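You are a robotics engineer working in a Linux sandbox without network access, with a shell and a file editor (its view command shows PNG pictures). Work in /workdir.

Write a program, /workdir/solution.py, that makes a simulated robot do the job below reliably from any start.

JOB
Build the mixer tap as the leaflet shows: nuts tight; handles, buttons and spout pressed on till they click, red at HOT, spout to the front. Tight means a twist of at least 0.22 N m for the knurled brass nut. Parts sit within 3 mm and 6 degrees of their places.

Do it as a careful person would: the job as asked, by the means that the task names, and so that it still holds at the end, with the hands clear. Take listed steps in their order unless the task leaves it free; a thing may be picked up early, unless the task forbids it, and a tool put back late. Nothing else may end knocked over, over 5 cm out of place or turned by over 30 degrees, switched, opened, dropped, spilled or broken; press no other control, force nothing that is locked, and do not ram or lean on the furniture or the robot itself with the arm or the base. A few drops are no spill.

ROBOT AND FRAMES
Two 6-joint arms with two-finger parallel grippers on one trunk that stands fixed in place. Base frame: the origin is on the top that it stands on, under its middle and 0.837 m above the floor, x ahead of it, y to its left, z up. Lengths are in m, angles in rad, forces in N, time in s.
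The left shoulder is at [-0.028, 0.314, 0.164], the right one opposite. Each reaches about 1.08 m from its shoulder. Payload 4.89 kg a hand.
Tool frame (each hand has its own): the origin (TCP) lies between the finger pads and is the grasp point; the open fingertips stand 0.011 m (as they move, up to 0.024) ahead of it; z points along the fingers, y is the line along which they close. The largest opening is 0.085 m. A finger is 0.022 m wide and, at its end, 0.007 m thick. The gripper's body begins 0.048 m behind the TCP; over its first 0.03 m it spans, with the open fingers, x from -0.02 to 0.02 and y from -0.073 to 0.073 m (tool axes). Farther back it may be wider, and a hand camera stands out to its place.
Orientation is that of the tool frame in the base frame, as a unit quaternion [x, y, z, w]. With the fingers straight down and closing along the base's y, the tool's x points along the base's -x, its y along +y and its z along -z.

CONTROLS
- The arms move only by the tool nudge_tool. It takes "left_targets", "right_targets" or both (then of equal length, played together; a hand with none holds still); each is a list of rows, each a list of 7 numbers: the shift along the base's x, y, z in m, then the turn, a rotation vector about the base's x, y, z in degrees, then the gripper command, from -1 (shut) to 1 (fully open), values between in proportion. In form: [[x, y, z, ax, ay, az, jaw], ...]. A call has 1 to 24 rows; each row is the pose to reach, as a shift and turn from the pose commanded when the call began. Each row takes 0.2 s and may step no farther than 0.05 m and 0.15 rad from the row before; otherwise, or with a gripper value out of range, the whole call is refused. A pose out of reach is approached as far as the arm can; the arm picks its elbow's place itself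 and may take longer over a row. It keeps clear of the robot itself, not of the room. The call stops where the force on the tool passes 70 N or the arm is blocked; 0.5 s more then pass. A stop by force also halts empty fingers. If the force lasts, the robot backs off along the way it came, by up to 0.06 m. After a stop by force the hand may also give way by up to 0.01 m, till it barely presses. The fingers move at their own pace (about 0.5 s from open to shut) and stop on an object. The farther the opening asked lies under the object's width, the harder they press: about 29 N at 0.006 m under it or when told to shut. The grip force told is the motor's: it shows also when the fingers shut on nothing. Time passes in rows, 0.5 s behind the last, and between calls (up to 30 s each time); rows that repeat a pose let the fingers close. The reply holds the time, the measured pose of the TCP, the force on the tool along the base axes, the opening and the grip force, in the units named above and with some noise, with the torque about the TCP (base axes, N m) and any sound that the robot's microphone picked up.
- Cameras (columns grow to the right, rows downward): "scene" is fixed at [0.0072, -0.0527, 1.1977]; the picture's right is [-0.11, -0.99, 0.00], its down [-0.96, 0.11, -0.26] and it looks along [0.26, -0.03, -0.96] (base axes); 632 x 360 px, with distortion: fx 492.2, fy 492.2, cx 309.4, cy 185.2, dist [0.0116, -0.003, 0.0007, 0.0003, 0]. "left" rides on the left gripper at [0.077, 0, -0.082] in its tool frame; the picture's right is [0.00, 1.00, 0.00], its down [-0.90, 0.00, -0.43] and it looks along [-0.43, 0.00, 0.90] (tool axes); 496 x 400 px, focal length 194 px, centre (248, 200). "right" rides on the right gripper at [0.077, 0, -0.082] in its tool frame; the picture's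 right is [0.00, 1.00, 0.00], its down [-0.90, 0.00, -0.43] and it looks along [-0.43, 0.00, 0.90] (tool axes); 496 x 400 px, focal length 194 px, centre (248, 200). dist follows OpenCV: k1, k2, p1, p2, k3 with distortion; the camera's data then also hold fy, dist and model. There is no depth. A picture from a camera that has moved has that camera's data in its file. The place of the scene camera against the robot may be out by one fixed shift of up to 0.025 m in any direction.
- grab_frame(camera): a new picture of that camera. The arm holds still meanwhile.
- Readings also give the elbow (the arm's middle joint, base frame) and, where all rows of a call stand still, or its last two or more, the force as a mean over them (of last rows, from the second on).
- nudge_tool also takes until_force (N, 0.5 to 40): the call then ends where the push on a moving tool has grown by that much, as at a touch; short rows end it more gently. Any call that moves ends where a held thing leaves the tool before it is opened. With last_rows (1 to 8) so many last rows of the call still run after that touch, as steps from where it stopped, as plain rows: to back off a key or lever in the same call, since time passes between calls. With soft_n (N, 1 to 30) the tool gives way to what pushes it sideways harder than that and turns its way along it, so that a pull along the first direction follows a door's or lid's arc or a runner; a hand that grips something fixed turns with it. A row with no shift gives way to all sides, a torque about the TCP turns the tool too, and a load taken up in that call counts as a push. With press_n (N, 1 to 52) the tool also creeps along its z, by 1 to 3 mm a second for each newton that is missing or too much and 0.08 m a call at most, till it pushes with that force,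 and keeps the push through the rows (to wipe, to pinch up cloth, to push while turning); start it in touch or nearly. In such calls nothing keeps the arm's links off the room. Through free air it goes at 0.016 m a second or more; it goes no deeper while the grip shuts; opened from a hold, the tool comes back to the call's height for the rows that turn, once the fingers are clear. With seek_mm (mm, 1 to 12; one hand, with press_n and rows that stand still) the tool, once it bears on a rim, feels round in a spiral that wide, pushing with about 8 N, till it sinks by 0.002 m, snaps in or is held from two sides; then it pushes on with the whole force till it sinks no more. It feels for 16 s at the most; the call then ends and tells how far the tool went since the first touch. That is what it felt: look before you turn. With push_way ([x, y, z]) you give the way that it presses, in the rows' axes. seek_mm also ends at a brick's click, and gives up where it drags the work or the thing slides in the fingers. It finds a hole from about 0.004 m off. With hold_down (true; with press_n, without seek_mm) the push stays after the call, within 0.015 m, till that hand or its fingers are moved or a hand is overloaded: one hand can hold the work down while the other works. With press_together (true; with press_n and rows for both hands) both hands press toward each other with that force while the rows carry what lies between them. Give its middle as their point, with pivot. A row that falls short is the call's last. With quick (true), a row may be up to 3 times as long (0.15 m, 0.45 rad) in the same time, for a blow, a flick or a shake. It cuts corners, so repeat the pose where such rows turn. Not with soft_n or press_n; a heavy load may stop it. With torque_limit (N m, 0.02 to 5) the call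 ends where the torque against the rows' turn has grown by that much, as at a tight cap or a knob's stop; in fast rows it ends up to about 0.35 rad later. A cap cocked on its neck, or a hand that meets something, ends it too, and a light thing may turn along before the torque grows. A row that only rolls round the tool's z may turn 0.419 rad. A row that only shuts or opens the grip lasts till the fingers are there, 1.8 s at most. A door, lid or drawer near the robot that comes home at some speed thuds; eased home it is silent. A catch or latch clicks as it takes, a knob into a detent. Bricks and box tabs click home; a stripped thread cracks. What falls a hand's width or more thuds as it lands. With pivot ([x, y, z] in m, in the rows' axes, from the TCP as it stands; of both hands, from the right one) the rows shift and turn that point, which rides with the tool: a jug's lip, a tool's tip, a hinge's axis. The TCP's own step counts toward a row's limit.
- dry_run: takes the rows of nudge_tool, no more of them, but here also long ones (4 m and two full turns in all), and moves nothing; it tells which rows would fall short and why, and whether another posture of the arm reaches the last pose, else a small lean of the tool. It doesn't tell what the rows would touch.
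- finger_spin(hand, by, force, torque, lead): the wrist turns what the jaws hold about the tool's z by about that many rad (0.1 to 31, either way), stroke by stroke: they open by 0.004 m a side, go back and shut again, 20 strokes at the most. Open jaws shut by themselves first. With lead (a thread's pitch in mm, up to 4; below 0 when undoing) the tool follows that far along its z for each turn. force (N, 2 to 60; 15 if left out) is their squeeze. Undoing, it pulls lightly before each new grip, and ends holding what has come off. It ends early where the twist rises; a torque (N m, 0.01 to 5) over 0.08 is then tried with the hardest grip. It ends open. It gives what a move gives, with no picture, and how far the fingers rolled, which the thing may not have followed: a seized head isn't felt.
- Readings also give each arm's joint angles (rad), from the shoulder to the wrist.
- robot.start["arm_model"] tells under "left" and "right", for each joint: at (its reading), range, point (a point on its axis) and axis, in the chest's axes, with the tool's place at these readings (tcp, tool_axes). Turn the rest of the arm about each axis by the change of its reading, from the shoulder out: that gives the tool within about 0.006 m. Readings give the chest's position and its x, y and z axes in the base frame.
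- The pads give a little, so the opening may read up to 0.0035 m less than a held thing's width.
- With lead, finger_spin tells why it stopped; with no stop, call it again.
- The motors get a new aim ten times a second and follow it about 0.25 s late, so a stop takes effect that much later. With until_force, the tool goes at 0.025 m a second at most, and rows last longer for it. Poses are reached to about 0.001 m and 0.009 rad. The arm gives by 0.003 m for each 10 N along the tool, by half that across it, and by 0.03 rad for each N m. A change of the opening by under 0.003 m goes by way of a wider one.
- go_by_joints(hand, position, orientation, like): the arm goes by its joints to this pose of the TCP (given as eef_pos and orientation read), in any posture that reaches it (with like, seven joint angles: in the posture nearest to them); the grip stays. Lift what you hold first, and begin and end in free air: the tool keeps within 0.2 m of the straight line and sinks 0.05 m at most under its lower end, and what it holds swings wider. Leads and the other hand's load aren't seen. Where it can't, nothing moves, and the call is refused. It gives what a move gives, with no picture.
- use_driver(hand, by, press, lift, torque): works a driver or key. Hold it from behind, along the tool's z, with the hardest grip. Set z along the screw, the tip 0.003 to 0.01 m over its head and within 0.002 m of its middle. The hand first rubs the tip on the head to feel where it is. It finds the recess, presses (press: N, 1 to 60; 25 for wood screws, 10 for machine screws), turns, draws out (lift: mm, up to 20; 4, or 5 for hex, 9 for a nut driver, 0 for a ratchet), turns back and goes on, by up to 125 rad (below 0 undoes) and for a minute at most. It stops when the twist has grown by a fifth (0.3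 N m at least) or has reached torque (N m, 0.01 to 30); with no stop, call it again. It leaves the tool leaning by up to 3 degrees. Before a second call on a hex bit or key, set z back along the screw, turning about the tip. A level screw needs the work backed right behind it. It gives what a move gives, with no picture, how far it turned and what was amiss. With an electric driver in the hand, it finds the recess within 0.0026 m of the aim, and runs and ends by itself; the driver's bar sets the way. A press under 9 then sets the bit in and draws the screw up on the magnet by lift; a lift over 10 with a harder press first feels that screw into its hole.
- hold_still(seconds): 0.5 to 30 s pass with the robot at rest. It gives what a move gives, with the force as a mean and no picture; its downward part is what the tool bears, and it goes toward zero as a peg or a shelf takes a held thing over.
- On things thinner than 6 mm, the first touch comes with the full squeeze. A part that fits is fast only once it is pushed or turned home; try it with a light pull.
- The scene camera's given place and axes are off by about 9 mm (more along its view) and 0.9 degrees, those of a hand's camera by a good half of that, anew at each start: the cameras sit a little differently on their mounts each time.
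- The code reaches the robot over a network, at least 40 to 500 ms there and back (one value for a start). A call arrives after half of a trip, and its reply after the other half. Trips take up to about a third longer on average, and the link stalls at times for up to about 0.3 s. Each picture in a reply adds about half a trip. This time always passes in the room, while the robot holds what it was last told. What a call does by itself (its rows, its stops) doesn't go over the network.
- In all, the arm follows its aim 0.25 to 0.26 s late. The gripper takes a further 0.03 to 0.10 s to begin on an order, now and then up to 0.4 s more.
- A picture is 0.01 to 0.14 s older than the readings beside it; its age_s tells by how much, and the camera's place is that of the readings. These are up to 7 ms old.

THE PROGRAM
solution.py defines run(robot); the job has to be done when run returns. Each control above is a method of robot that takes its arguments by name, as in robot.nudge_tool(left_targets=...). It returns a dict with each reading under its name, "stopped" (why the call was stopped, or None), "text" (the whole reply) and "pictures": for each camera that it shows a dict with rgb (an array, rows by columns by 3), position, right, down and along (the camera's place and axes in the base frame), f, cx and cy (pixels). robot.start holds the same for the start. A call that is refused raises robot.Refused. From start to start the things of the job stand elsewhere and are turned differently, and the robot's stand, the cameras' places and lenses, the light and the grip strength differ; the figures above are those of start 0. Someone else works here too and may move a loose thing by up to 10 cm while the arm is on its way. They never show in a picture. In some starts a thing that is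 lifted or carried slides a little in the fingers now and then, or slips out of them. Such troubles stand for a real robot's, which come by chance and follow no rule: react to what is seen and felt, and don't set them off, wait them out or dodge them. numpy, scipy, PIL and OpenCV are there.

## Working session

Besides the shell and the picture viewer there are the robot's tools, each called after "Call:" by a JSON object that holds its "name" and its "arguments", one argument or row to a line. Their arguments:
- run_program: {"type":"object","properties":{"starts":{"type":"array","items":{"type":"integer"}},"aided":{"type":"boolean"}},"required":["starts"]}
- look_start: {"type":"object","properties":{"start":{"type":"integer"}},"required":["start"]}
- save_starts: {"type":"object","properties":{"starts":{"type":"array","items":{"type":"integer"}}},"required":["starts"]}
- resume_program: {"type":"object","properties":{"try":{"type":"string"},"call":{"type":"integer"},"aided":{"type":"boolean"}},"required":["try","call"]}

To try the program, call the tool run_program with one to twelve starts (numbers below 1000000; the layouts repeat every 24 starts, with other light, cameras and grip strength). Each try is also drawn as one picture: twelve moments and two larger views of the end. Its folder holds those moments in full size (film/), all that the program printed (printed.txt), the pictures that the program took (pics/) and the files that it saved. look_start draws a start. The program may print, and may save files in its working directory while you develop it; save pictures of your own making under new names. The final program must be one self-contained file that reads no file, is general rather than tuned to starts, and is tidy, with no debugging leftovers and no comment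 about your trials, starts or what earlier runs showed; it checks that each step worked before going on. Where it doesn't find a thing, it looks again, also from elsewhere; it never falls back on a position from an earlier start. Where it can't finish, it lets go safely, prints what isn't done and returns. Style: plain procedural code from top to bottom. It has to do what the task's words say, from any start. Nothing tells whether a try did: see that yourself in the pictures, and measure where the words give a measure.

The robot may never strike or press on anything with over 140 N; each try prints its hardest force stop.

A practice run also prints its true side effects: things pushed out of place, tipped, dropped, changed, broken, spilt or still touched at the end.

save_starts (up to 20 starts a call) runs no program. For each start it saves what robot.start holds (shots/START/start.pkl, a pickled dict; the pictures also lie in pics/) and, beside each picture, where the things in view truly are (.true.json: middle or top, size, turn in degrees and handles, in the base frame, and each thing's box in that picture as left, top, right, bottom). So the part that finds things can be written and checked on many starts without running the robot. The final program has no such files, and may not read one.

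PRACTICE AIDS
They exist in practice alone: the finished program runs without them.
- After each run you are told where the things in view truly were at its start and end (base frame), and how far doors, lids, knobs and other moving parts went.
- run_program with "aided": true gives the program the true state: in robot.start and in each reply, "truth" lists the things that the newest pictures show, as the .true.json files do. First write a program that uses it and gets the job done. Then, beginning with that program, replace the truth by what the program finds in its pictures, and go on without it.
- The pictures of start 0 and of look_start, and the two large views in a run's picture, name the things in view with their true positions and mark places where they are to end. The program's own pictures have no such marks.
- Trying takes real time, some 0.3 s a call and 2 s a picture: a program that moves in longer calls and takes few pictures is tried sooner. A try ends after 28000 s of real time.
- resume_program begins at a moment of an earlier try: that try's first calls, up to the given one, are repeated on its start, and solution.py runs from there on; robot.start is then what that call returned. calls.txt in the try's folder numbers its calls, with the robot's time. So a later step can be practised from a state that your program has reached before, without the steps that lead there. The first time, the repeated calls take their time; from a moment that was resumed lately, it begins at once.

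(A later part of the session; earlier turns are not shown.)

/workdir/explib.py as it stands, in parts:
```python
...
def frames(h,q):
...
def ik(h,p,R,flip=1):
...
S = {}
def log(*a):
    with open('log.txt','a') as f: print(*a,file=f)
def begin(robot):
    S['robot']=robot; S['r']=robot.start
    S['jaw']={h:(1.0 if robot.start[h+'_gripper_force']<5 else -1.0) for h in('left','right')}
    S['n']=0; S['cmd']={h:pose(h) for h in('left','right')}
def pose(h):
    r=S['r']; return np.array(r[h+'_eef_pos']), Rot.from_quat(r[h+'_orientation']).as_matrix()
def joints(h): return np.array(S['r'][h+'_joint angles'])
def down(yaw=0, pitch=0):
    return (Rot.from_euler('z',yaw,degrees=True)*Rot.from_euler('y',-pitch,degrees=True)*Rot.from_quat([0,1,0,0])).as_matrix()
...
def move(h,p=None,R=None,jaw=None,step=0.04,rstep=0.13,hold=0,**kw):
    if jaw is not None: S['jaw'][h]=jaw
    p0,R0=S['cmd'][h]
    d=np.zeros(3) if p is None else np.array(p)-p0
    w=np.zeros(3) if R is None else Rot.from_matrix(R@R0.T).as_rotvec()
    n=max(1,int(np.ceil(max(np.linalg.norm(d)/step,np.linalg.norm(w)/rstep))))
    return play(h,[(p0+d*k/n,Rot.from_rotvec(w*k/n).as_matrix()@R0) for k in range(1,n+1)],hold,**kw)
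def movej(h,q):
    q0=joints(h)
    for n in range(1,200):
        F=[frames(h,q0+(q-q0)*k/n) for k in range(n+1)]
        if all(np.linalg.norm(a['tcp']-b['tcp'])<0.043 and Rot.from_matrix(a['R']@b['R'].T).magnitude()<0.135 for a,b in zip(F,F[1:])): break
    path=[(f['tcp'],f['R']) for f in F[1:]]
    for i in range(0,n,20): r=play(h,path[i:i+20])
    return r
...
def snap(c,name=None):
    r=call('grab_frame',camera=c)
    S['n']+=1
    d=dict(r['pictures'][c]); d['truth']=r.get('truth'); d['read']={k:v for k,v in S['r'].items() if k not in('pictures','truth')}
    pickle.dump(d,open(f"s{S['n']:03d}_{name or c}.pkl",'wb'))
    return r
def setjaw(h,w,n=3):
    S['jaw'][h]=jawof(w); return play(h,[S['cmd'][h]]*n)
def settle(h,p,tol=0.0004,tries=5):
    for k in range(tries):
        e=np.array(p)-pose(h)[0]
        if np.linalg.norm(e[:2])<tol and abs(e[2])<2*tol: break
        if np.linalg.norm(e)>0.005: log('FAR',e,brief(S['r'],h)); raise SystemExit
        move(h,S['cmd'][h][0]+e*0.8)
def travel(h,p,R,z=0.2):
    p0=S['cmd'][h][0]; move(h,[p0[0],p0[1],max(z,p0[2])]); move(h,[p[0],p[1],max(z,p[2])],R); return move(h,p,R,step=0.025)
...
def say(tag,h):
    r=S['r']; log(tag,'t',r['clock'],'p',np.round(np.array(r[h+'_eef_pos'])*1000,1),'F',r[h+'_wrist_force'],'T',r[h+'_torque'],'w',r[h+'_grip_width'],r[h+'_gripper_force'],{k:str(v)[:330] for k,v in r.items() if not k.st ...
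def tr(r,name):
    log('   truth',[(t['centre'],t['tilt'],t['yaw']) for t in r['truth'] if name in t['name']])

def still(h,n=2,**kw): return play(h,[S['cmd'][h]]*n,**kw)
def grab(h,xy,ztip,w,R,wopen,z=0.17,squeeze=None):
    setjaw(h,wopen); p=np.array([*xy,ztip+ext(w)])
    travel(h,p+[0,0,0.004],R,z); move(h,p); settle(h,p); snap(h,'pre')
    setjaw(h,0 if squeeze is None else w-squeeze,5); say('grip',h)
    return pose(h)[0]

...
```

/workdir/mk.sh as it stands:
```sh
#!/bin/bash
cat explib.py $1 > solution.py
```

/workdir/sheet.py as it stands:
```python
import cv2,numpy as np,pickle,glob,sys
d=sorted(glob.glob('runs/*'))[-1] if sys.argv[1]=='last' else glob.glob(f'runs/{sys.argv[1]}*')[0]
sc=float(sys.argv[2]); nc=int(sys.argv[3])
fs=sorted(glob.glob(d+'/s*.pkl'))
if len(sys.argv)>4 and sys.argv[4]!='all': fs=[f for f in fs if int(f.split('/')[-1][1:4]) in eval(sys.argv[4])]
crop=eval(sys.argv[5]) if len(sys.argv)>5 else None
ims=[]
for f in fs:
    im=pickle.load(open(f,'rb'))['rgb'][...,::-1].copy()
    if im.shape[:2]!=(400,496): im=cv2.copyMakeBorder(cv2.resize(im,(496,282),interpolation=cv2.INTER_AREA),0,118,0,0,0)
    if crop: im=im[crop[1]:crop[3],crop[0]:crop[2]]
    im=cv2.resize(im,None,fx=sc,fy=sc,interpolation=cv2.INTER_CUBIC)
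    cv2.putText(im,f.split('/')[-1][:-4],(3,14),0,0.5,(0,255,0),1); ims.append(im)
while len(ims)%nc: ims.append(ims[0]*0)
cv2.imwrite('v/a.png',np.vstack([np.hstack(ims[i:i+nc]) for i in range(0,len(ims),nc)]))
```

```bash
cd /workdir && cat runs/020_start0/log.txt | cut -c1-600; tail -20 runs/020_start0/calls.txt | tr '\n' ';'; cat runs/020_start0/printed.txt | tail
```

```text
grip t 791.7 p [ 377.1 -438.9   41.6] F [0.4, 0.1, -0.2] T [0.04, 0.0, 0.01] w 0.036 28.7 {}
   truth [([0.377, -0.438, 0.048], 2, -90.0), ([0.371, -0.534, 0.025], 0, -73.0)]
FAR [ 0.0028 -0.0003 -0.0048] clock: 798.2 | left_eef_pos: [0.1911, -0.0719, 0.1424] | left_orientation: [0.198, 0.98, -0.001, -0.001] | left_wrist_force: [-0.7, 0.8, 0.6] | left_torque: [0.0, 0.02, 0.03] | left_grip_width: 0.0357 | left_gripper_force: 28.6
464 773.4 s nudge_tool;465 773.5 s grab_frame;466 775.8 s nudge_tool;467 777.1 s nudge_tool;468 778.0 s nudge_tool;469 782.5 s nudge_tool;470 784.8 s nudge_tool;471 785.5 s nudge_tool;472 786.3 s nudge_tool;473 787.1 s nudge_tool;474 788.2 s nudge_tool;475 789.0 s nudge_tool;476 789.8 s nudge_tool;477 789.8 s grab_frame;478 791.7 s nudge_tool;479 792.6 s nudge_tool;480 792.7 s grab_frame;481 793.7 s nudge_tool;482 796.8 s nudge_tool;483 798.2 s nudge_tool;
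```

View /workdir/runs/020_start0/film.png

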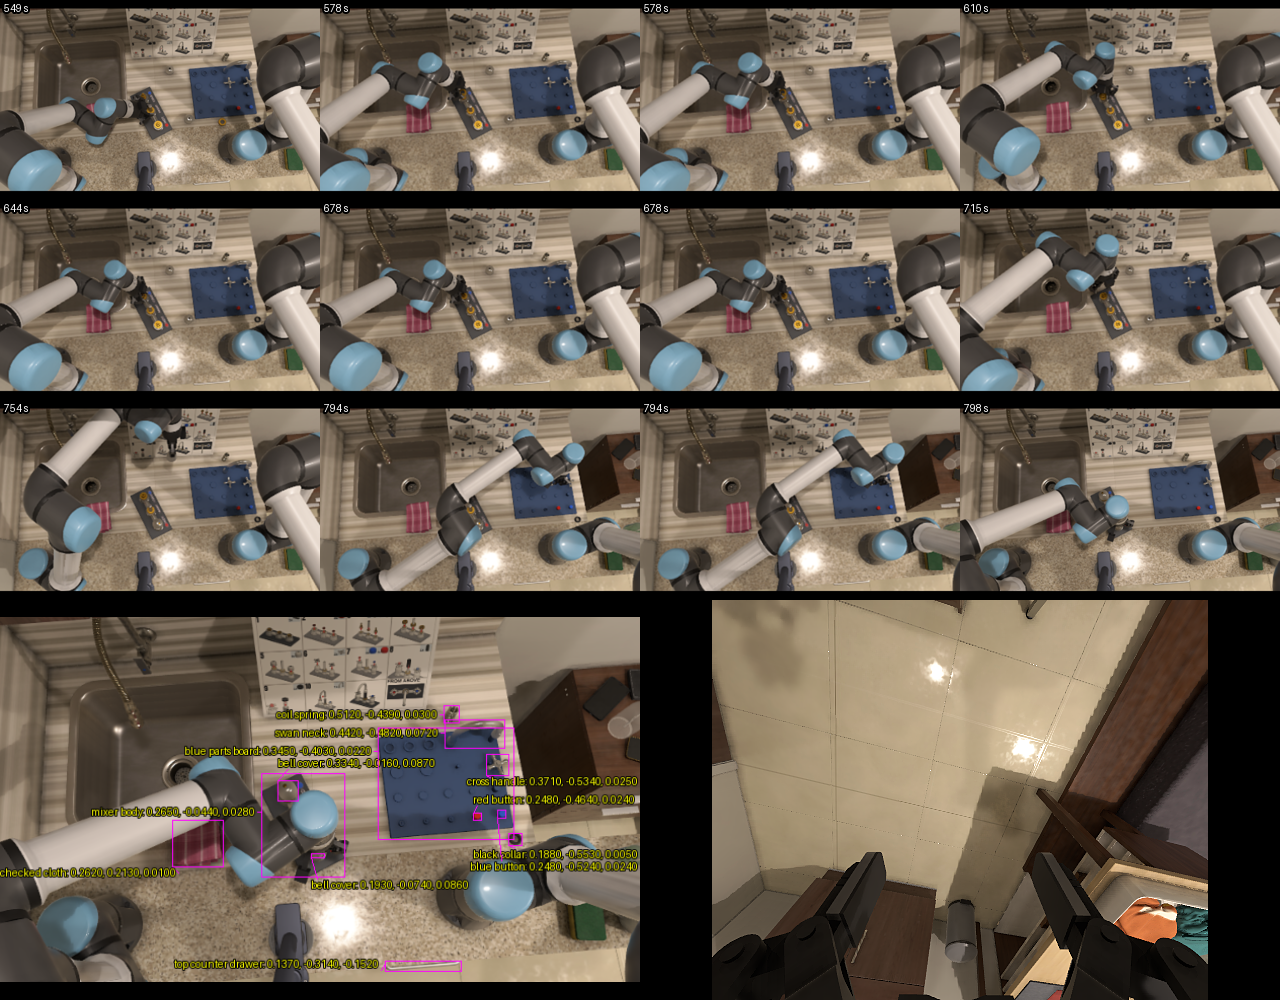

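```bash
cd /workdir && cat > e7.py <<'E'
C=np.array([0.265,-0.044]); U=np.array([np.cos(np.radians(22.2)),np.sin(np.radians(22.2))])
SK=[C-U*0.076,C,C+U*0.076]
def snd(r): log('   ',[l for l in r['text'].split('\n') if 'sound' in l or 'click' in l or 'heard' in l])
def run(robot):
    begin(robot); h='left'
    for k,xy,y in [(2,[0.334,-0.016],-158),(0,[0.193,-0.074],22)]:
        p=grab(h,xy,0.075,0.044,down(y),0.056,0.2)
        r=still(h,press_n=8,seek_mm=3); say('seek',h); snd(r); r=snap(h,'seek'); tr(r,'cover'); tr(r,'body')
        setjaw(h,0.056); move(h,[*xy,0.2]); r=snap(h,'in'); tr(r,'cover'); tr(r,'cartr')
    move(h,[0.3,0.1,0.3],down(0)); movej(h,np.array([np.radians(-100),0.3,0,1.4,1.7,1.571,0]))
    h='right'; movej(h,ik(h,[0.42,-0.45,0.3],down(-45)))
    for k,xy,y0,y1 in [(0,[0.3772,-0.4395],-45,22.2+45),(2,[0.371,-0.534],-73+45,22.2+135)]:
        p=grab(h,xy,0.019,0.038,down(y0),0.052,0.22); up=p[2]-0.01; s=SK[k]
        move(h,[*xy,0.22]); tr(snap(h,'held'),'handle')
        travel(h,[*s,0.11+up],down(y1),0.22); settle(h,[*s,0.106+up]); tr(snap(h,'over'),'handle'); say('over up=%.4f'%up,h)
        r=move(h,[*s,0.07+up],step=0.002,until_force=3); say('down',h); tr(snap(h,'down'),'handle')
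        if pose(h)[0][2]-up>0.097:
            r=still(h,press_n=8,seek_mm=3); say('seek',h); snd(r); tr(snap(h,'seek'),'handle')
        for f in (10,20,30):
            r=still(h,4,press_n=f); say('press %d'%f,h); snd(r); tr(snap(h,'press'),'handle')
        setjaw(h,0.052); move(h,[*s,0.2]); tr(snap(h,'in'),'handle')
    for k,xy,y0,y1 in [(0,[0.2478,-0.464],-90,22.2+45),(2,[0.2478,-0.524],-90,22.2+135)]:
        move(h,[0.33,-0.45,0.22],down(-30))
        p=grab(h,xy,0.021,0.018,down(y0),0.03,0.22); up=p[2]-0.019; s=SK[k]
        move(h,[*xy,0.22]); tr(snap(h,'held'),'button'); move(h,[0.35,-0.35,0.22],down(30))
        travel(h,[*s,0.125+up],down(y1),0.22); settle(h,[*s,0.12+up]); tr(snap(h,'over'),'button'); say('over up=%.4f'%up,h)
        r=move(h,[*s,0.09+up],step=0.002,until_force=3); say('down',h); tr(snap(h,'down'),'button')
        r=still(h,press_n=8,seek_mm=3); say('seek',h); snd(r); tr(snap(h,'seek'),'button')
        for f in (10,20,30):
            r=still(h,4,press_n=f); say('press %d'%f,h); snd(r); tr(snap(h,'press'),'button')
        setjaw(h,0.03); move(h,[*s,0.2]); tr(snap(h,'in'),'button')
E
./mk.sh e7.py
```

```text
(no output)
```

Call:
{"name": "resume_program", "arguments": {
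  "try": "019_start0",
  "call": 465,
  "aided": true
}}

```text
start 0: the program crashed; ended at 838 s after 35 calls; force stops 0; side effects: none; picture: runs/021_start0/film.png
truly, at the start (base frame, m): mixer body middle [0.263, -0.043, 0.028], turned 22.0 degrees; orange seal middle [0.247, -0.285, 0.022], turned -90.0 degrees; orange seal middle [0.247, -0.345, 0.022], turned -90.0 degrees; orange seal middle [0.247, -0.405, 0.022], turned -90.0 degrees; valve cartridge middle [0.498, -0.222, 0.026], turned -35.0 degrees; bell cover middle [0.216, -0.222, 0.017], turned 90.0 degrees; valve cartridge middle [0.497, -0.554, 0.026], turned -127.0 degrees; bell cover middle [0.474, -0.154, 0.017], turned 55.0 degrees; riser pipe middle [0.442, -0.38, 0.061], turned -90.0 degrees; coil spring middle [0.512, -0.439, 0.03], turned -122.0 degrees; black collar middle [0.188, -0.553, 0.005], turned 112.0 degrees; knurled brass nut middle [0.437, -0.073, 0.007], turned 94.0 degrees; knurled brass nut middle [0.295, -0.439, 0.017], turned 117.0 degrees; knurled brass nut middle [0.189, -0.38, 0.007], turned -123.0 degrees; cross handle middle [0.377, -0.441, 0.025], turned -90.0 degrees; cross handle middle [0.371, -0.535, 0.025], turned -73.0 degrees
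truly, at the end (base frame, m): mixer body middle [0.265, -0.044, 0.028], turned 22.0 degrees; valve cartridge middle [0.194, -0.073, 0.074], turned -43.0 degrees; bell cover middle [0.19, -0.076, 0.086], turned -148.0 degrees; valve cartridge middle [0.335, -0.015, 0.074], turned 4.0 degrees; bell cover middle [0.334, -0.015, 0.063], turned -54.0 degrees; riser pipe middle [0.264, -0.044, 0.099], turned -148.0 degrees; coil spring middle [0.512, -0.439, 0.03], turned -122.0 degrees; black collar middle [0.188, -0.553, 0.005], turned 112.0 degrees; knurled brass nut middle [0.265, -0.044, 0.056], turned 93.0 degrees; cross handle middle [0.377, -0.44, 0.025], turned -90.0 degrees; red button middle [0.248, -0.464, 0.024], turned -90.0 degrees; cross handle middle [0.371, -0.534, 0.025], turned -73.0 degrees; blue button middle [0.248, -0.524, 0.024], turned -90.0 degrees; swan neck middle [0.443, -0.482, 0.072], turned 0.0 degrees; tap nozzle middle [0.541, 0.318, 0.211], turned to -0.0 degrees (shut 0.0, open 28.0); tap hose middle [0.645, 0.311, 0.346], turned to -0.0 degrees (shut 0.0, open 22.0)
truly, parts that move: top counter drawer slides from 0 (shut) to 380 (open) mm: 0 at the start, 0 to 0 on the way, 0 at the end; tap nozzle turns from 0 (shut) to 28 (open) degrees: -0 at the start, -0 to -0 on the way, -0 at the end; tap hose turns from 0 (shut) to 22 (open) degrees: -0 at the start, -0 to -0 on the way, -0 at the end
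Traceback (most recent call last):
  File "solution.py", line 125, in run
    move(h,[0.3,0.1,0.3],down(0)); movej(h,np.array([np.radians(-100),0.3,0,1.4,1.7,1.571,0]))
                                   ~~~~~^^^^^^^^^^^^^^^^^^^^^^^^^^^^^^^^^^^^^^^^^^^^^^^^^^^^^^
  File "solution.py", line 75, in movej
    for i in range(0,n,20): r=play(h,path[i:i+20])
                              ~~~~^^^^^^^^^^^^^^^^
  File "solution.py", line 56, in play
    r=call('nudge_tool',**{h+'_targets':rows},**kw)
  File "solution.py", line 46, in call
    r=getattr(S['robot'],name)(**kw)
Refused: row 1 steps farther than a row can; nothing moved
```

```bash
cd /workdir && sed -e "s/'stopped in row.*//" runs/021_start0/log.txt | cut -c1-230; tail -1 runs/021_start0/calls.txt;  python3 sheet.py last 0.8 8 all "(138,130,358,330)"
```

```text
grip t 782.9 p [333.9 -15.8  97.1] F [0.0, 0.0, 0.1] T [0.03, 0.01, 0.05] w 0.0423 28.9 {}
  STOP stopped in row 2 (left hand): it sank and bears again, or is held from two sides; the commanded pose is now the measured one
seek t 790.9 p [334.8 -13.9  91. ] F [-0.2, -0.3, 0.5] T [0.0, -0.04, 0.01] w 0.0423 29.0 {'the left tool went since the first touch': '[0.0009, 0.0019, -0.0058]', 
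    []
   truth [([0.193, -0.074, 0.086], 20, -158.0), ([0.333, -0.015, 0.081], 4, -53.0)]
   truth [([0.265, -0.044, 0.028], 0, 22.0)]
   truth [([0.193, -0.074, 0.086], 20, -158.0), ([0.334, -0.015, 0.063], 0, -54.0)]
   truth [([0.335, -0.015, 0.074], 0, 4.0)]
grip t 810.3 p [194.1 -74.2  98.2] F [-0.7, -1.2, 4.1] T [0.0, 0.01, 0.03] w 0.0454 28.6 {}
seek t 827.3 p [192.4 -74.6  91.9] F [-1.1, -2.0, 5.9] T [-0.07, 0.07, 0.03] w 0.0431 23.3 {'the left tool went since the first touch': '[-0.0017, -0.0003, -0.0062]'}
    []
   truth [([0.19, -0.076, 0.086], 20, -148.0), ([0.334, -0.015, 0.063], 0, -54.0)]
   truth [([0.265, -0.044, 0.028], 0, 22.0)]
   truth [([0.19, -0.076, 0.086], 20, -148.0), ([0.334, -0.015, 0.063], 0, -54.0)]
   truth [([0.194, -0.073, 0.074], 0, -43.0), ([0.335, -0.015, 0.074], 0, 4.0)]
  STOP stopped in row 16 (left hand): the arm was blocked (forearm on something outside); the commanded pose is now the measured one
499 837.4 s nudge_tool
```

```bash
cd /workdir && ls runs | tail -4 && awk '$2>773' runs/021_start0/calls.txt | tr '\n' ';'
```

```text
018_start0
019_start0
020_start0
021_start0
464 773.9 s nudge_tool;465 773.5 s grab_frame;466 774.7 s nudge_tool;467 775.5 s nudge_tool;468 777.1 s nudge_tool;469 778.5 s nudge_tool;470 779.3 s nudge_tool;471 780.1 s nudge_tool;472 780.9 s nudge_tool;473 781.0 s grab_frame;474 782.9 s nudge_tool;475 790.9 s nudge_tool;476 791.1 s grab_frame;477 792.6 s nudge_tool;478 793.8 s nudge_tool;479 793.9 s grab_frame;480 795.1 s nudge_tool;481 795.9 s nudge_tool;482 801.3 s nudge_tool;483 802.1 s nudge_tool;484 803.5 s nudge_tool;485 804.3 s nudge_tool;486 805.1 s nudge_tool;487 806.0 s nudge_tool;488 806.7 s nudge_tool;489 807.6 s nudge_tool;490 808.4 s nudge_tool;491 808.5 s grab_frame;492 810.3 s nudge_tool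;493 827.3 s nudge_tool;494 827.4 s grab_frame;495 829.2 s nudge_tool;496 830.5 s nudge_tool;497 830.5 s grab_frame;498 832.6 s nudge_tool;499 837.4 s nudge_tool;
```

View /workdir/runs/021_start0/film.png

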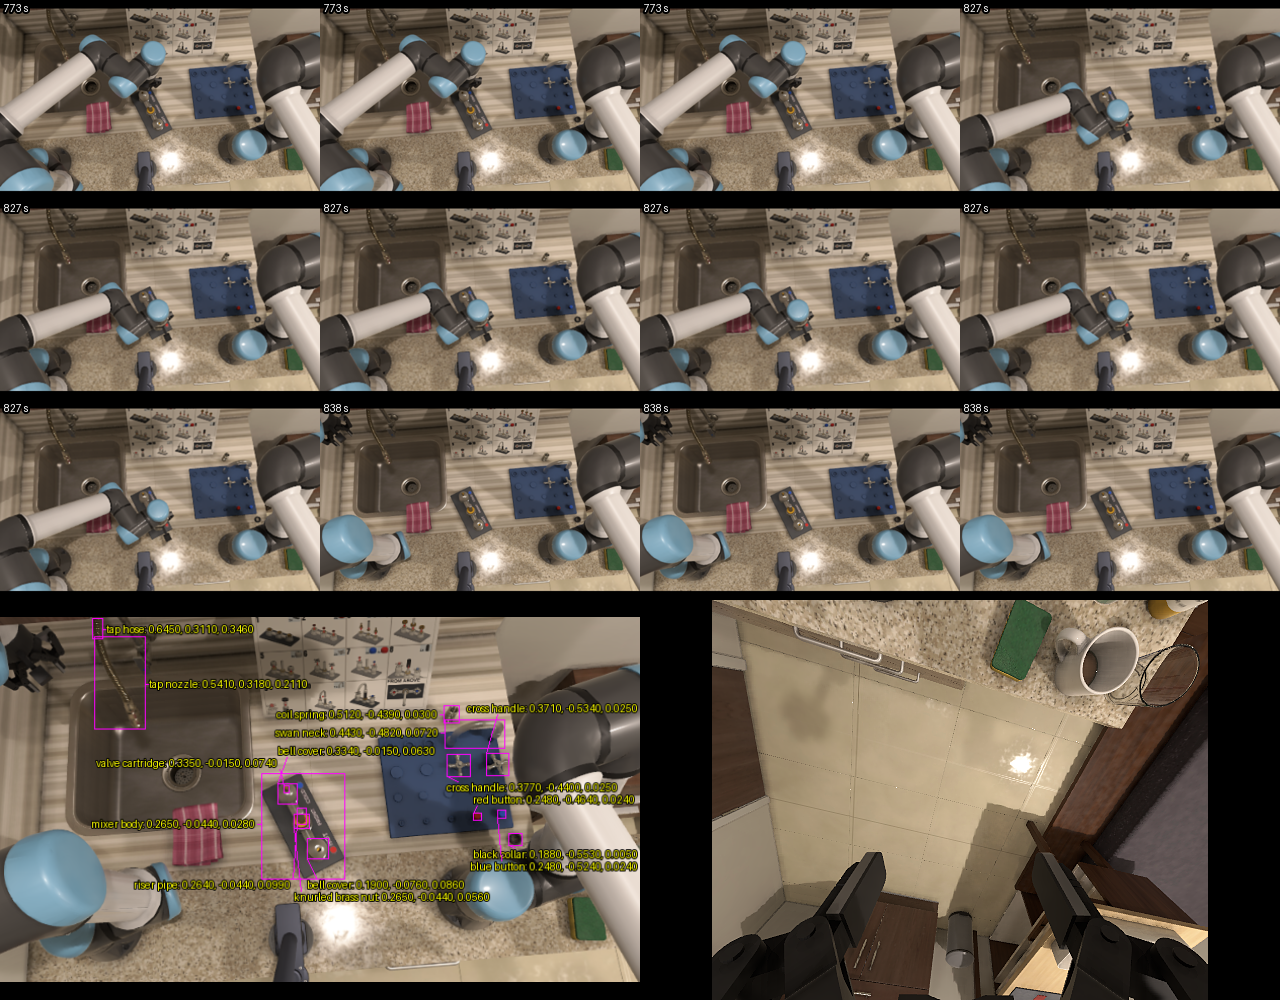

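```bash
cd /workdir
cat > e7.py <<'E'
C=np.array([0.2647,-0.044]); U=np.array([np.cos(np.radians(22.3)),np.sin(np.radians(22.3))])
SK=[C-U*0.076,C,C+U*0.076]
def snd(r): log('   ',[l for l in r['text'].split('\n') if 'sound' in l or 'click' in l or 'heard' in l],r.get('right_mean force'))
def run(robot):
    begin(robot); h='left'
    for k,xy,y in [(2,[0.334,-0.016],-158)]:
        p=grab(h,xy,0.075,0.044,down(y),0.056,0.2)
        r=still(h,press_n=8,seek_mm=3); say('seek',h)
        setjaw(h,0.056); move(h,[*xy,0.2]); r=snap(h,'in'); tr(r,'cover'); tr(r,'cartr')
    move(h,[0.3,0.2,0.28],down(0))
    h='right'; q=joints(h); q[0]=-0.5; movej(h,q); movej(h,ik(h,[0.42,-0.45,0.3],down(-45)))
    for k,xy,y0,y1 in [(2,[0.371,-0.534],-73+45,22.2+135)]:
        p=grab(h,xy,0.019,0.038,down(y0),0.052,0.22); up=p[2]-0.01; s=SK[k]
        move(h,[*xy,0.22]); tr(snap(h,'held'),'handle'); move(h,[0.4,-0.3,0.22],down(60))
        travel(h,[*s,0.11+up],down(y1),0.22); settle(h,[*s,0.106+up]); tr(snap(h,'over'),'handle'); say('over up=%.4f'%up,h)
        r=move(h,[*s,0.07+up],step=0.002,until_force=3); say('down',h); tr(snap(h,'down'),'handle')
        if pose(h)[0][2]-up>0.097:
            r=still(h,press_n=8,seek_mm=3); say('seek',h); snd(r); tr(snap(h,'seek'),'handle')
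        for f in (10,20,30,40):
            r=still(h,6,press_n=f); say('press %d'%f,h); snd(r); tr(snap(h,'press'),'handle')
        setjaw(h,0.052); move(h,[*s,0.2]); tr(snap(h,'in'),'handle')
    for k,xy,y0,y1 in [(2,[0.2478,-0.524],-45,22.2+135)]:
        move(h,[0.4,-0.3,0.22],down(60)); move(h,[0.33,-0.45,0.22],down(-30))
        p=grab(h,xy,0.021,0.018,down(y0),0.03,0.22); up=p[2]-0.019; s=SK[k]
        move(h,[*xy,0.22]); tr(snap(h,'held'),'button'); move(h,[0.37,-0.35,0.22],down(50))
        travel(h,[*s,0.125+up],down(y1),0.22); settle(h,[*s,0.12+up]); tr(snap(h,'over'),'button'); say('over up=%.4f'%up,h)
        r=move(h,[*s,0.09+up],step=0.002,until_force=3); say('down',h); tr(snap(h,'down'),'button')
        r=still(h,press_n=8,seek_mm=3); say('seek',h); snd(r); tr(snap(h,'seek'),'button')
        for f in (10,20,30):
            r=still(h,6,press_n=f); say('press %d'%f,h); snd(r); tr(snap(h,'press'),'button')
        setjaw(h,0.03); move(h,[*s,0.2]); tr(snap(h,'in'),'button')
E
./mk.sh e7.py
```

```text
(no output)
```

Call:
{"name": "resume_program", "arguments": {
  "try": "019_start0",
  "call": 465,
  "aided": true
}}

```text
start 0: the program ran to its end; ended at 827 s after 34 calls; force stops 0; side effects: mixer handle1 is still touched; picture: runs/022_start0/film.png
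truly, at the start (base frame, m): mixer body middle [0.263, -0.043, 0.028], turned 22.0 degrees; orange seal middle [0.247, -0.285, 0.022], turned -90.0 degrees; orange seal middle [0.247, -0.345, 0.022], turned -90.0 degrees; orange seal middle [0.247, -0.405, 0.022], turned -90.0 degrees; valve cartridge middle [0.498, -0.222, 0.026], turned -35.0 degrees; bell cover middle [0.216, -0.222, 0.017], turned 90.0 degrees; valve cartridge middle [0.497, -0.554, 0.026], turned -127.0 degrees; bell cover middle [0.474, -0.154, 0.017], turned 55.0 degrees; riser pipe middle [0.442, -0.38, 0.061], turned -90.0 degrees; coil spring middle [0.512, -0.439, 0.03], turned -122.0 degrees; black collar middle [0.188, -0.553, 0.005], turned 112.0 degrees; knurled brass nut middle [0.437, -0.073, 0.007], turned 94.0 degrees; knurled brass nut middle [0.295, -0.439, 0.017], turned 117.0 degrees; knurled brass nut middle [0.189, -0.38, 0.007], turned -123.0 degrees; cross handle middle [0.377, -0.441, 0.025], turned -90.0 degrees; cross handle middle [0.371, -0.535, 0.025], turned -73.0 degrees
truly, at the end (base frame, m): mixer body middle [0.265, -0.044, 0.028], turned 22.0 degrees; bell cover middle [0.193, -0.074, 0.086], turned -158.0 degrees; valve cartridge middle [0.335, -0.015, 0.074], turned 4.0 degrees; bell cover middle [0.335, -0.014, 0.063], turned -48.0 degrees; riser pipe middle [0.264, -0.044, 0.099], turned -148.0 degrees; coil spring middle [0.512, -0.439, 0.03], turned -122.0 degrees; black collar middle [0.188, -0.553, 0.005], turned 112.0 degrees; knurled brass nut middle [0.194, -0.072, 0.056], turned 122.0 degrees; knurled brass nut middle [0.265, -0.044, 0.056], turned 93.0 degrees; cross handle middle [0.376, -0.442, 0.025], turned -90.0 degrees; red button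 middle [0.247, -0.466, 0.024], turned -90.0 degrees; cross handle middle [0.335, -0.016, 0.126], turned 112.0 degrees; blue button middle [0.247, -0.526, 0.024], turned -90.0 degrees; swan neck middle [0.441, -0.485, 0.072], turned 0.0 degrees; checked cloth middle [0.262, 0.213, 0.01]; tap nozzle middle [0.541, 0.318, 0.211], turned to -0.0 degrees (shut 0.0, open 28.0)
truly, parts that move: tap nozzle turns from 0 (shut) to 28 (open) degrees: -0 at the start, -0 to -0 on the way, -0 at the end
```

```bash
cd /workdir; sed -e "s/'stopped in row.*//" runs/022_start0/log.txt | cut -c1-230; tail -1 runs/022_start0/calls.txt;  python3 sheet.py last 0.8 8 all "(138,130,358,330)"
```

```text
grip t 782.9 p [333.6 -16.1  97.4] F [-0.1, 0.0, 0.1] T [0.03, 0.01, 0.05] w 0.0423 28.8 {}
  STOP stopped in row 2 (left hand): it sank and bears again, or is held from two sides; the commanded pose is now the measured one
seek t 790.6 p [333.2 -14.4  93.1] F [0.5, -1.1, -0.4] T [0.01, -0.01, 0.01] w 0.0423 29.0 {'the left tool went since the first touch': '[-0.0001, 0.0017, -0.0037]', 
   truth [([0.193, -0.074, 0.086], 20, -158.0), ([0.335, -0.014, 0.063], 0, -48.0)]
   truth [([0.335, -0.015, 0.074], 0, 4.0)]
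grip t 816.6 p [ 371.4 -534.    41.6] F [-1.3, 0.0, -0.2] T [0.03, 0.01, 0.01] w 0.0361 28.8 {}
   truth [([0.376, -0.442, 0.025], 0, -90.0), ([0.373, -0.533, 0.201], 0, -73.0)]
FAR [-0.0001  0.0005 -0.0052] clock: 827.0 | right_eef_pos: [0.3351, -0.0157, 0.1428] | right_orientation: [0.98, -0.197, 0.001, 0.001] | right_wrist_force: [0.0, -0.3, -0.2] | right_torque: [0.03, 0.02, -0.05] | right_grip_width:
499 827.0 s nudge_tool
```

```bash
cd /workdir && sed -i "s/if np.linalg.norm(e)>0.005: log/if np.linalg.norm(e)>0.008: log/" explib.py && cat > e8.py <<'E'
C=np.array([0.2647,-0.044]); U=np.array([np.cos(np.radians(22.3)),np.sin(np.radians(22.3))])
SK=[C-U*0.076,C,C+U*0.076]
def snd(r): log('   ',[l for l in r['text'].split('\n') if 'sound' in l or 'click' in l or 'heard' in l],r.get('right_mean force'))
def run(robot):
    begin(robot); h='right'; up=0.0316; s=SK[2]
    if 1:
        settle(h,[*s,0.106+up]); tr(snap(h,'over'),'handle'); say('over up=%.4f'%up,h)
        r=move(h,[*s,0.07+up],step=0.002,until_force=3); say('down',h); tr(snap(h,'down'),'handle')
        if pose(h)[0][2]-up>0.097:
            r=still(h,press_n=8,seek_mm=3); say('seek',h); snd(r); tr(snap(h,'seek'),'handle')
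        for f in (10,20,30,40):
            r=still(h,6,press_n=f); say('press %d'%f,h); snd(r); tr(snap(h,'press'),'handle')
        setjaw(h,0.052); move(h,[*s,0.2]); tr(snap(h,'in'),'handle')
    for k,xy,y0,y1 in [(2,[0.247,-0.526],-45,22.2+135)]:
        move(h,[0.4,-0.3,0.22],down(60)); move(h,[0.33,-0.45,0.22],down(-30))
        p=grab(h,xy,0.021,0.018,down(y0),0.03,0.22); up=p[2]-0.019; s=SK[k]
        move(h,[*xy,0.22]); tr(snap(h,'held'),'button'); move(h,[0.37,-0.35,0.22],down(50))
        travel(h,[*s,0.12+up],down(y1),0.22); settle(h,[*s,0.12+up]); tr(snap(h,'over'),'button'); say('over up=%.4f'%up,h)
        r=move(h,[*s,0.09+up],step=0.002,until_force=3); say('down',h); tr(snap(h,'down'),'button')
        r=still(h,press_n=8,seek_mm=3); say('seek',h); snd(r); tr(snap(h,'seek'),'button')
        for f in (10,20,30):
            r=still(h,6,press_n=f); say('press %d'%f,h); snd(r); tr(snap(h,'press'),'button')
        setjaw(h,0.03); move(h,[*s,0.2]); tr(snap(h,'in'),'button')
    for name,xy,zt,w,y0,z0 in [('spring',[0.512,-0.439],0.035,0.024,-170,0.0635),('collar',[0.188,-0.553],0.002,0.028,-90,0.1235)]:
        s=SK[1]
        move(h,[0.4,-0.3,0.24],down(60)); move(h,[0.36,-0.5,0.24],down(-50))
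        p=grab(h,xy,zt,w,down(y0),w+0.012,0.24); up=p[2]
        move(h,[*xy,0.24]); tr(snap(h,'held'),name); move(h,[0.36,-0.5,0.24],down(-50)); move(h,[0.37,-0.35,0.24],down(50))
        travel(h,[*s,0.155+up],down(112),0.24); settle(h,[*s,0.155+up]); tr(snap(h,'over'),name); say('over up=%.4f'%up,h)
        r=move(h,[*s,0.14+up],step=0.002,until_force=2); say('down',h)
        r=move(h,[*s,z0-0.01+up],step=0.005,until_force=2); say('down',h); tr(snap(h,'down'),name)
        setjaw(h,w+0.012); move(h,[*s,0.22]); tr(snap(h,'in'),name)
    move(h,[0.4,-0.3,0.24],down(30)); move(h,[0.44,-0.43,0.24],down(-90))
    xy=[0.441,-0.434]; p=grab(h,xy,0.065,0.016,down(-90),0.03,0.24); up=p[2]-0.01
    move(h,[*xy,0.26]); tr(snap(h,'held'),'swan'); say('held',h); move(h,[0.37,-0.35,0.26],down(-68))
    travel(h,[*s,0.156+up],down(-67.7),0.26); settle(h,[*s,0.156+up]); tr(snap(h,'over'),'swan'); say('over up=%.4f'%up,h)
    r=move(h,[*s,0.12+up],step=0.002,until_force=3); say('down',h); tr(snap(h,'down'),'swan')
    if pose(h)[0][2]-up>0.147:
        r=still(h,press_n=8,seek_mm=3); say('seek',h); snd(r); tr(snap(h,'seek'),'swan')
    for f in (10,20,30,40):
        r=still(h,6,press_n=f); say('press %d'%f,h); snd(r); tr(snap(h,'press'),'swan')
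    setjaw(h,0.03); move(h,[*s,0.31]); r=snap(h,'in'); tr(r,'swan'); tr(r,'collar'); tr(r,'spring')
    move(h,[0.42,-0.1,0.31]); move(h,[0.40,0.01,0.2],down(-160,30)); snap(h,'side')
E
./mk.sh e8.py
```

```text
(no output)
```

Call:
{"name": "resume_program", "arguments": {
  "try": "022_start0",
  "call": 499,
  "aided": true
}}

```text
start 0: the program ran to its end; ended at 857 s after 23 calls; force stops 0; side effects: none; picture: runs/023_start0/film.png
truly, at the start (base frame, m): mixer body middle [0.263, -0.043, 0.028], turned 22.0 degrees; orange seal middle [0.247, -0.285, 0.022], turned -90.0 degrees; orange seal middle [0.247, -0.345, 0.022], turned -90.0 degrees; orange seal middle [0.247, -0.405, 0.022], turned -90.0 degrees; valve cartridge middle [0.498, -0.222, 0.026], turned -35.0 degrees; bell cover middle [0.216, -0.222, 0.017], turned 90.0 degrees; valve cartridge middle [0.497, -0.554, 0.026], turned -127.0 degrees; bell cover middle [0.474, -0.154, 0.017], turned 55.0 degrees; riser pipe middle [0.442, -0.38, 0.061], turned -90.0 degrees; coil spring middle [0.512, -0.439, 0.03], turned -122.0 degrees; black collar middle [0.188, -0.553, 0.005], turned 112.0 degrees; knurled brass nut middle [0.437, -0.073, 0.007], turned 94.0 degrees; knurled brass nut middle [0.295, -0.439, 0.017], turned 117.0 degrees; knurled brass nut middle [0.189, -0.38, 0.007], turned -123.0 degrees; cross handle middle [0.377, -0.441, 0.025], turned -90.0 degrees; cross handle middle [0.371, -0.535, 0.025], turned -73.0 degrees
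truly, at the end (base frame, m): mixer body middle [0.265, -0.044, 0.028], turned 22.0 degrees; bell cover middle [0.193, -0.074, 0.086], turned -158.0 degrees; bell cover middle [0.335, -0.014, 0.063], turned -50.0 degrees; riser pipe middle [0.264, -0.044, 0.099], turned -148.0 degrees; coil spring middle [0.512, -0.439, 0.03], turned -122.0 degrees; black collar middle [0.188, -0.553, 0.005], turned 112.0 degrees; knurled brass nut middle [0.194, -0.072, 0.056], turned 122.0 degrees; knurled brass nut middle [0.265, -0.044, 0.056], turned 93.0 degrees; knurled brass nut middle [0.335, -0.015, 0.056], turned -80.0 degrees; cross handle middle [0.377, -0.442, 0.025], turned -90.0 degrees; red button middle [0.247, -0.466, 0.024], turned -90.0 degrees; cross handle middle [0.335, -0.015, 0.097], turned 112.0 degrees; blue button middle [0.247, -0.526, 0.024], turned -90.0 degrees; swan neck middle [0.442, -0.485, 0.072], turned 0.0 degrees; blue parts board middle [0.344, -0.406, 0.022], turned -90.0 degrees; sink plug middle [0.105, -0.675, 0.014], turned -90.0 degrees
truly, parts that move: tap nozzle turns from 0 (shut) to 28 (open) degrees: -0 at the start, -0 to -0 on the way, -0 at the end
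```

```bash
cd /workdir; sed -e "s/'stopped in row.*//" runs/023_start0/log.txt | cut -c1-230; tail -1 runs/023_start0/calls.txt;  python3 sheet.py last 0.75 8 all "(138,130,358,330)"
```

```text
   truth [([0.377, -0.442, 0.025], 0, -90.0), ([0.335, -0.015, 0.121], 1, 112.0)]
over up=0.0316 t 828.5 p [335.2 -15.3 137.5] F [1.0, 0.7, -1.3] T [-0.03, 0.04, -0.01] w 0.0359 28.5 {}
  STOP stopped in row 15 (right hand): touch
down t 832.3 p [334.8 -15.1 112.6] F [-3.0, -2.1, -2.3] T [0.19, -0.11, 0.05] w 0.0359 28.3 {'heard': 'snap', 
   truth [([0.377, -0.442, 0.025], 0, -90.0), ([0.335, -0.015, 0.096], 0, 112.0)]
press 10 t 834.2 p [334.8 -15.2 112.6] F [-3.0, 0.6, 9.3] T [0.07, -0.03, 0.01] w 0.0359 28.3 {}
    [] [-3.11, 0.73, 8.96]
   truth [([0.377, -0.442, 0.025], 0, -90.0), ([0.335, -0.015, 0.096], 0, 112.0)]
press 20 t 836.2 p [334.8 -15.2 112.6] F [-5.5, -2.0, 18.4] T [0.03, 0.06, -0.03] w 0.0359 28.5 {}
    [] [-5.2, -1.39, 18.57]
   truth [([0.377, -0.442, 0.025], 0, -90.0), ([0.335, -0.015, 0.096], 0, 112.0)]
press 30 t 838.1 p [334.8 -15.  107.1] F [-5.3, -0.7, 23.7] T [-0.02, 0.02, 0.0] w 0.0359 28.9 {}
    [] [-5.92, -1.65, 24.28]
   truth [([0.377, -0.442, 0.025], 0, -90.0), ([0.335, -0.015, 0.096], 0, 112.0)]
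press 40 t 840.2 p [335.  -14.9  95. ] F [-9.3, -5.0, 39.0] T [-0.02, -0.07, 0.0] w 0.0359 28.7 {}
    [] [-7.43, -2.8, 30.18]
   truth [([0.377, -0.442, 0.025], 0, -90.0), ([0.335, -0.015, 0.096], 0, 112.0)]
   truth [([0.377, -0.442, 0.025], 0, -90.0), ([0.335, -0.015, 0.097], 0, 112.0)]
FAR [ 0.0006 -0.001  -0.0546] clock: 856.6 | right_eef_pos: [0.2464, -0.525, 0.0995] | right_orientation: [0.381, 0.925, 0.002, -0.001] | right_wrist_force: [0.2, 0.3, 0.1] | right_torque: [0.0, 0.01, 0.03] | right_grip_width: 0.0
522 856.6 s nudge_tool
```

```bash
cd /workdir
cat > e9.py <<'E'
import re
def probe(h,p,R,out):
    q=ik(h,p,R)
    if q is None or abs(q[6])>3.0 or q[3]>2.86: return
    q0=joints(h); p0,R0=S['cmd'][h]; n=12
    Q=[q0+(q-q0)*k/n for k in range(1,n+1)]; F=[frames(h,x) for x in Q]
    rows=[[*map(float,f['tcp']-p0),*map(float,np.degrees(Rot.from_matrix(f['R']@R0.T).as_rotvec())),S['jaw'][h]] for f in F]
    try: t=S['robot'].dry_run(**{h+'_targets':rows})['text']
    except Exception as e: t='refused '+str(e)
    out.append(dict(h=h,Q=np.array(Q),q0=q0,other=joints('left' if h=='right' else 'right'),text=t,w=S['r'][h+'_grip_width']))
def run(robot):
    begin(robot); rng=np.random.default_rng(0); out=[]
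    move('left',[0.36,-0.02,0.2],down(0))
    move('right',[0.25,-0.8,0.33]); movej('right',ik('right',[0.42,-0.45,0.3],down(30))); move('right',[0.36,-0.3,0.3],down(90)); move('right',[0.36,-0.19,0.27],down(90,60))
    for y,w in [(0,0.085),(-90,0.085),(-90,0.05),(-90,0.02),(-180,0.02),(90,0.036)]:
        if y==90: move('left',None,down(-60))
        move('left',None,down(y)); setjaw('left',w); snap('right','hand')
    move('left',None,down(0)); move('left',[0.3,0.27,0.3]); snap('scene')
    move('right',[0.36,-0.3,0.3],down(90)); move('right',[0.44,-0.42,0.25],down(-20)); setjaw('right',0.05); setjaw('left',0.05)
    while len(out)<230:
        a=np.radians(rng.uniform(-70,80)); r=rng.uniform(0.11,0.3)
        p=np.array([0.06+r*np.cos(a),-0.42+r*np.sin(a),rng.choice([0.025,0.025,0.1,0.2])])
        probe('right',p,down(rng.uniform(-180,180),rng.choice([0,0,20,35,-20,-35])),out)
    while len(out)<290:
        probe('right',np.array([rng.uniform(0.12,0.3),rng.uniform(-0.2,0.15),rng.choice([0.03,0.08,0.2])]),down(rng.uniform(-180,180),rng.choice([0,20,35,45])),out)
    movej('right',ik('right',[0.46,-0.5,0.33],down(-20))); movej('right',np.array([-1.0,0.0,0,1.5,1.5,1.571,0])); movej('right',np.array([np.radians(-168),0.1,0,1.4,1.5,1.571,0]))
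    move('left',[0.36,-0.15,0.25],down(-60)); snap('scene')
    while len(out)<400:
        a=np.radians(rng.uniform(-30,100)); r=rng.uniform(0.11,0.24)
        p=np.array([0.06+r*np.cos(a),-0.42+r*np.sin(a),rng.choice([0.025,0.025,0.1,0.2])])
        probe('left',p,down(rng.uniform(-180,180),rng.choice([0,0,20,35,-20,-35])),out)
    while len(out)<460:
        probe('left',np.array([rng.uniform(0.12,0.3),rng.uniform(-0.2,0.15),rng.choice([0.03,0.08,0.2])]),down(rng.uniform(-180,180),rng.choice([0,20,35,45])),out)
    pickle.dump(out,open('probes.pk','wb'))
E
./mk.sh e9.py
```

```text
(no output)
```

Call:
{"name": "run_program", "arguments": {
  "starts": [0]
}}

```text
start 0: the program ran to its end; ended at 114 s after 497 calls; force stops 0; side effects: none; picture: runs/024_start0/film.png
truly, at the start (base frame, m): mixer body middle [0.263, -0.043, 0.028], turned 22.0 degrees; orange seal middle [0.247, -0.285, 0.022], turned -90.0 degrees; orange seal middle [0.247, -0.345, 0.022], turned -90.0 degrees; orange seal middle [0.247, -0.405, 0.022], turned -90.0 degrees; valve cartridge middle [0.498, -0.222, 0.026], turned -35.0 degrees; bell cover middle [0.216, -0.222, 0.017], turned 90.0 degrees; valve cartridge middle [0.497, -0.554, 0.026], turned -127.0 degrees; bell cover middle [0.474, -0.154, 0.017], turned 55.0 degrees; riser pipe middle [0.442, -0.38, 0.061], turned -90.0 degrees; coil spring middle [0.512, -0.439, 0.03], turned -122.0 degrees; black collar middle [0.188, -0.553, 0.005], turned 112.0 degrees; knurled brass nut middle [0.437, -0.073, 0.007], turned 94.0 degrees; knurled brass nut middle [0.295, -0.439, 0.017], turned 117.0 degrees; knurled brass nut middle [0.189, -0.38, 0.007], turned -123.0 degrees; cross handle middle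 [0.377, -0.441, 0.025], turned -90.0 degrees; cross handle middle [0.371, -0.535, 0.025], turned -73.0 degrees
truly, at the end (base frame, m): mixer body middle [0.263, -0.043, 0.028], turned 22.0 degrees; orange seal middle [0.247, -0.285, 0.022], turned -90.0 degrees; orange seal middle [0.247, -0.345, 0.022], turned -90.0 degrees; orange seal middle [0.247, -0.405, 0.022], turned -90.0 degrees; valve cartridge middle [0.498, -0.222, 0.026], turned -35.0 degrees; bell cover middle [0.216, -0.222, 0.017], turned 90.0 degrees; valve cartridge middle [0.497, -0.554, 0.026], turned -127.0 degrees; bell cover middle [0.474, -0.154, 0.017], turned 55.0 degrees; riser pipe middle [0.442, -0.38, 0.061], turned -90.0 degrees; coil spring middle [0.512, -0.439, 0.03], turned -122.0 degrees; black collar middle [0.188, -0.553, 0.005], turned 112.0 degrees; knurled brass nut middle [0.437, -0.073, 0.007], turned 94.0 degrees; knurled brass nut middle [0.295, -0.439, 0.017], turned 117.0 degrees; knurled brass nut middle [0.189, -0.38, 0.007], turned -123.0 degrees; cross handle middle [0.377, -0.441, 0.025], turned -90.0 degrees; red button middle [0.247, -0.465, 0.024], turned -90.0 degrees
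```

```bash
cd /workdir; cat runs/024_start0/log.txt | cut -c1-200; ls runs/024_start0; python3 sheet.py last 0.8 4 all
```

```text
  STOP stopped in row 4 (right hand): the arm was blocked; the commanded pose is now the measured one
calls.txt
film
film.png
log.txt
pics
printed.txt
probes.pk
s001_hand.pkl
s002_hand.pkl
s003_hand.pkl
s004_hand.pkl
s005_hand.pkl
s006_hand.pkl
s007_scene.pkl
s008_scene.pkl
solution.py
```

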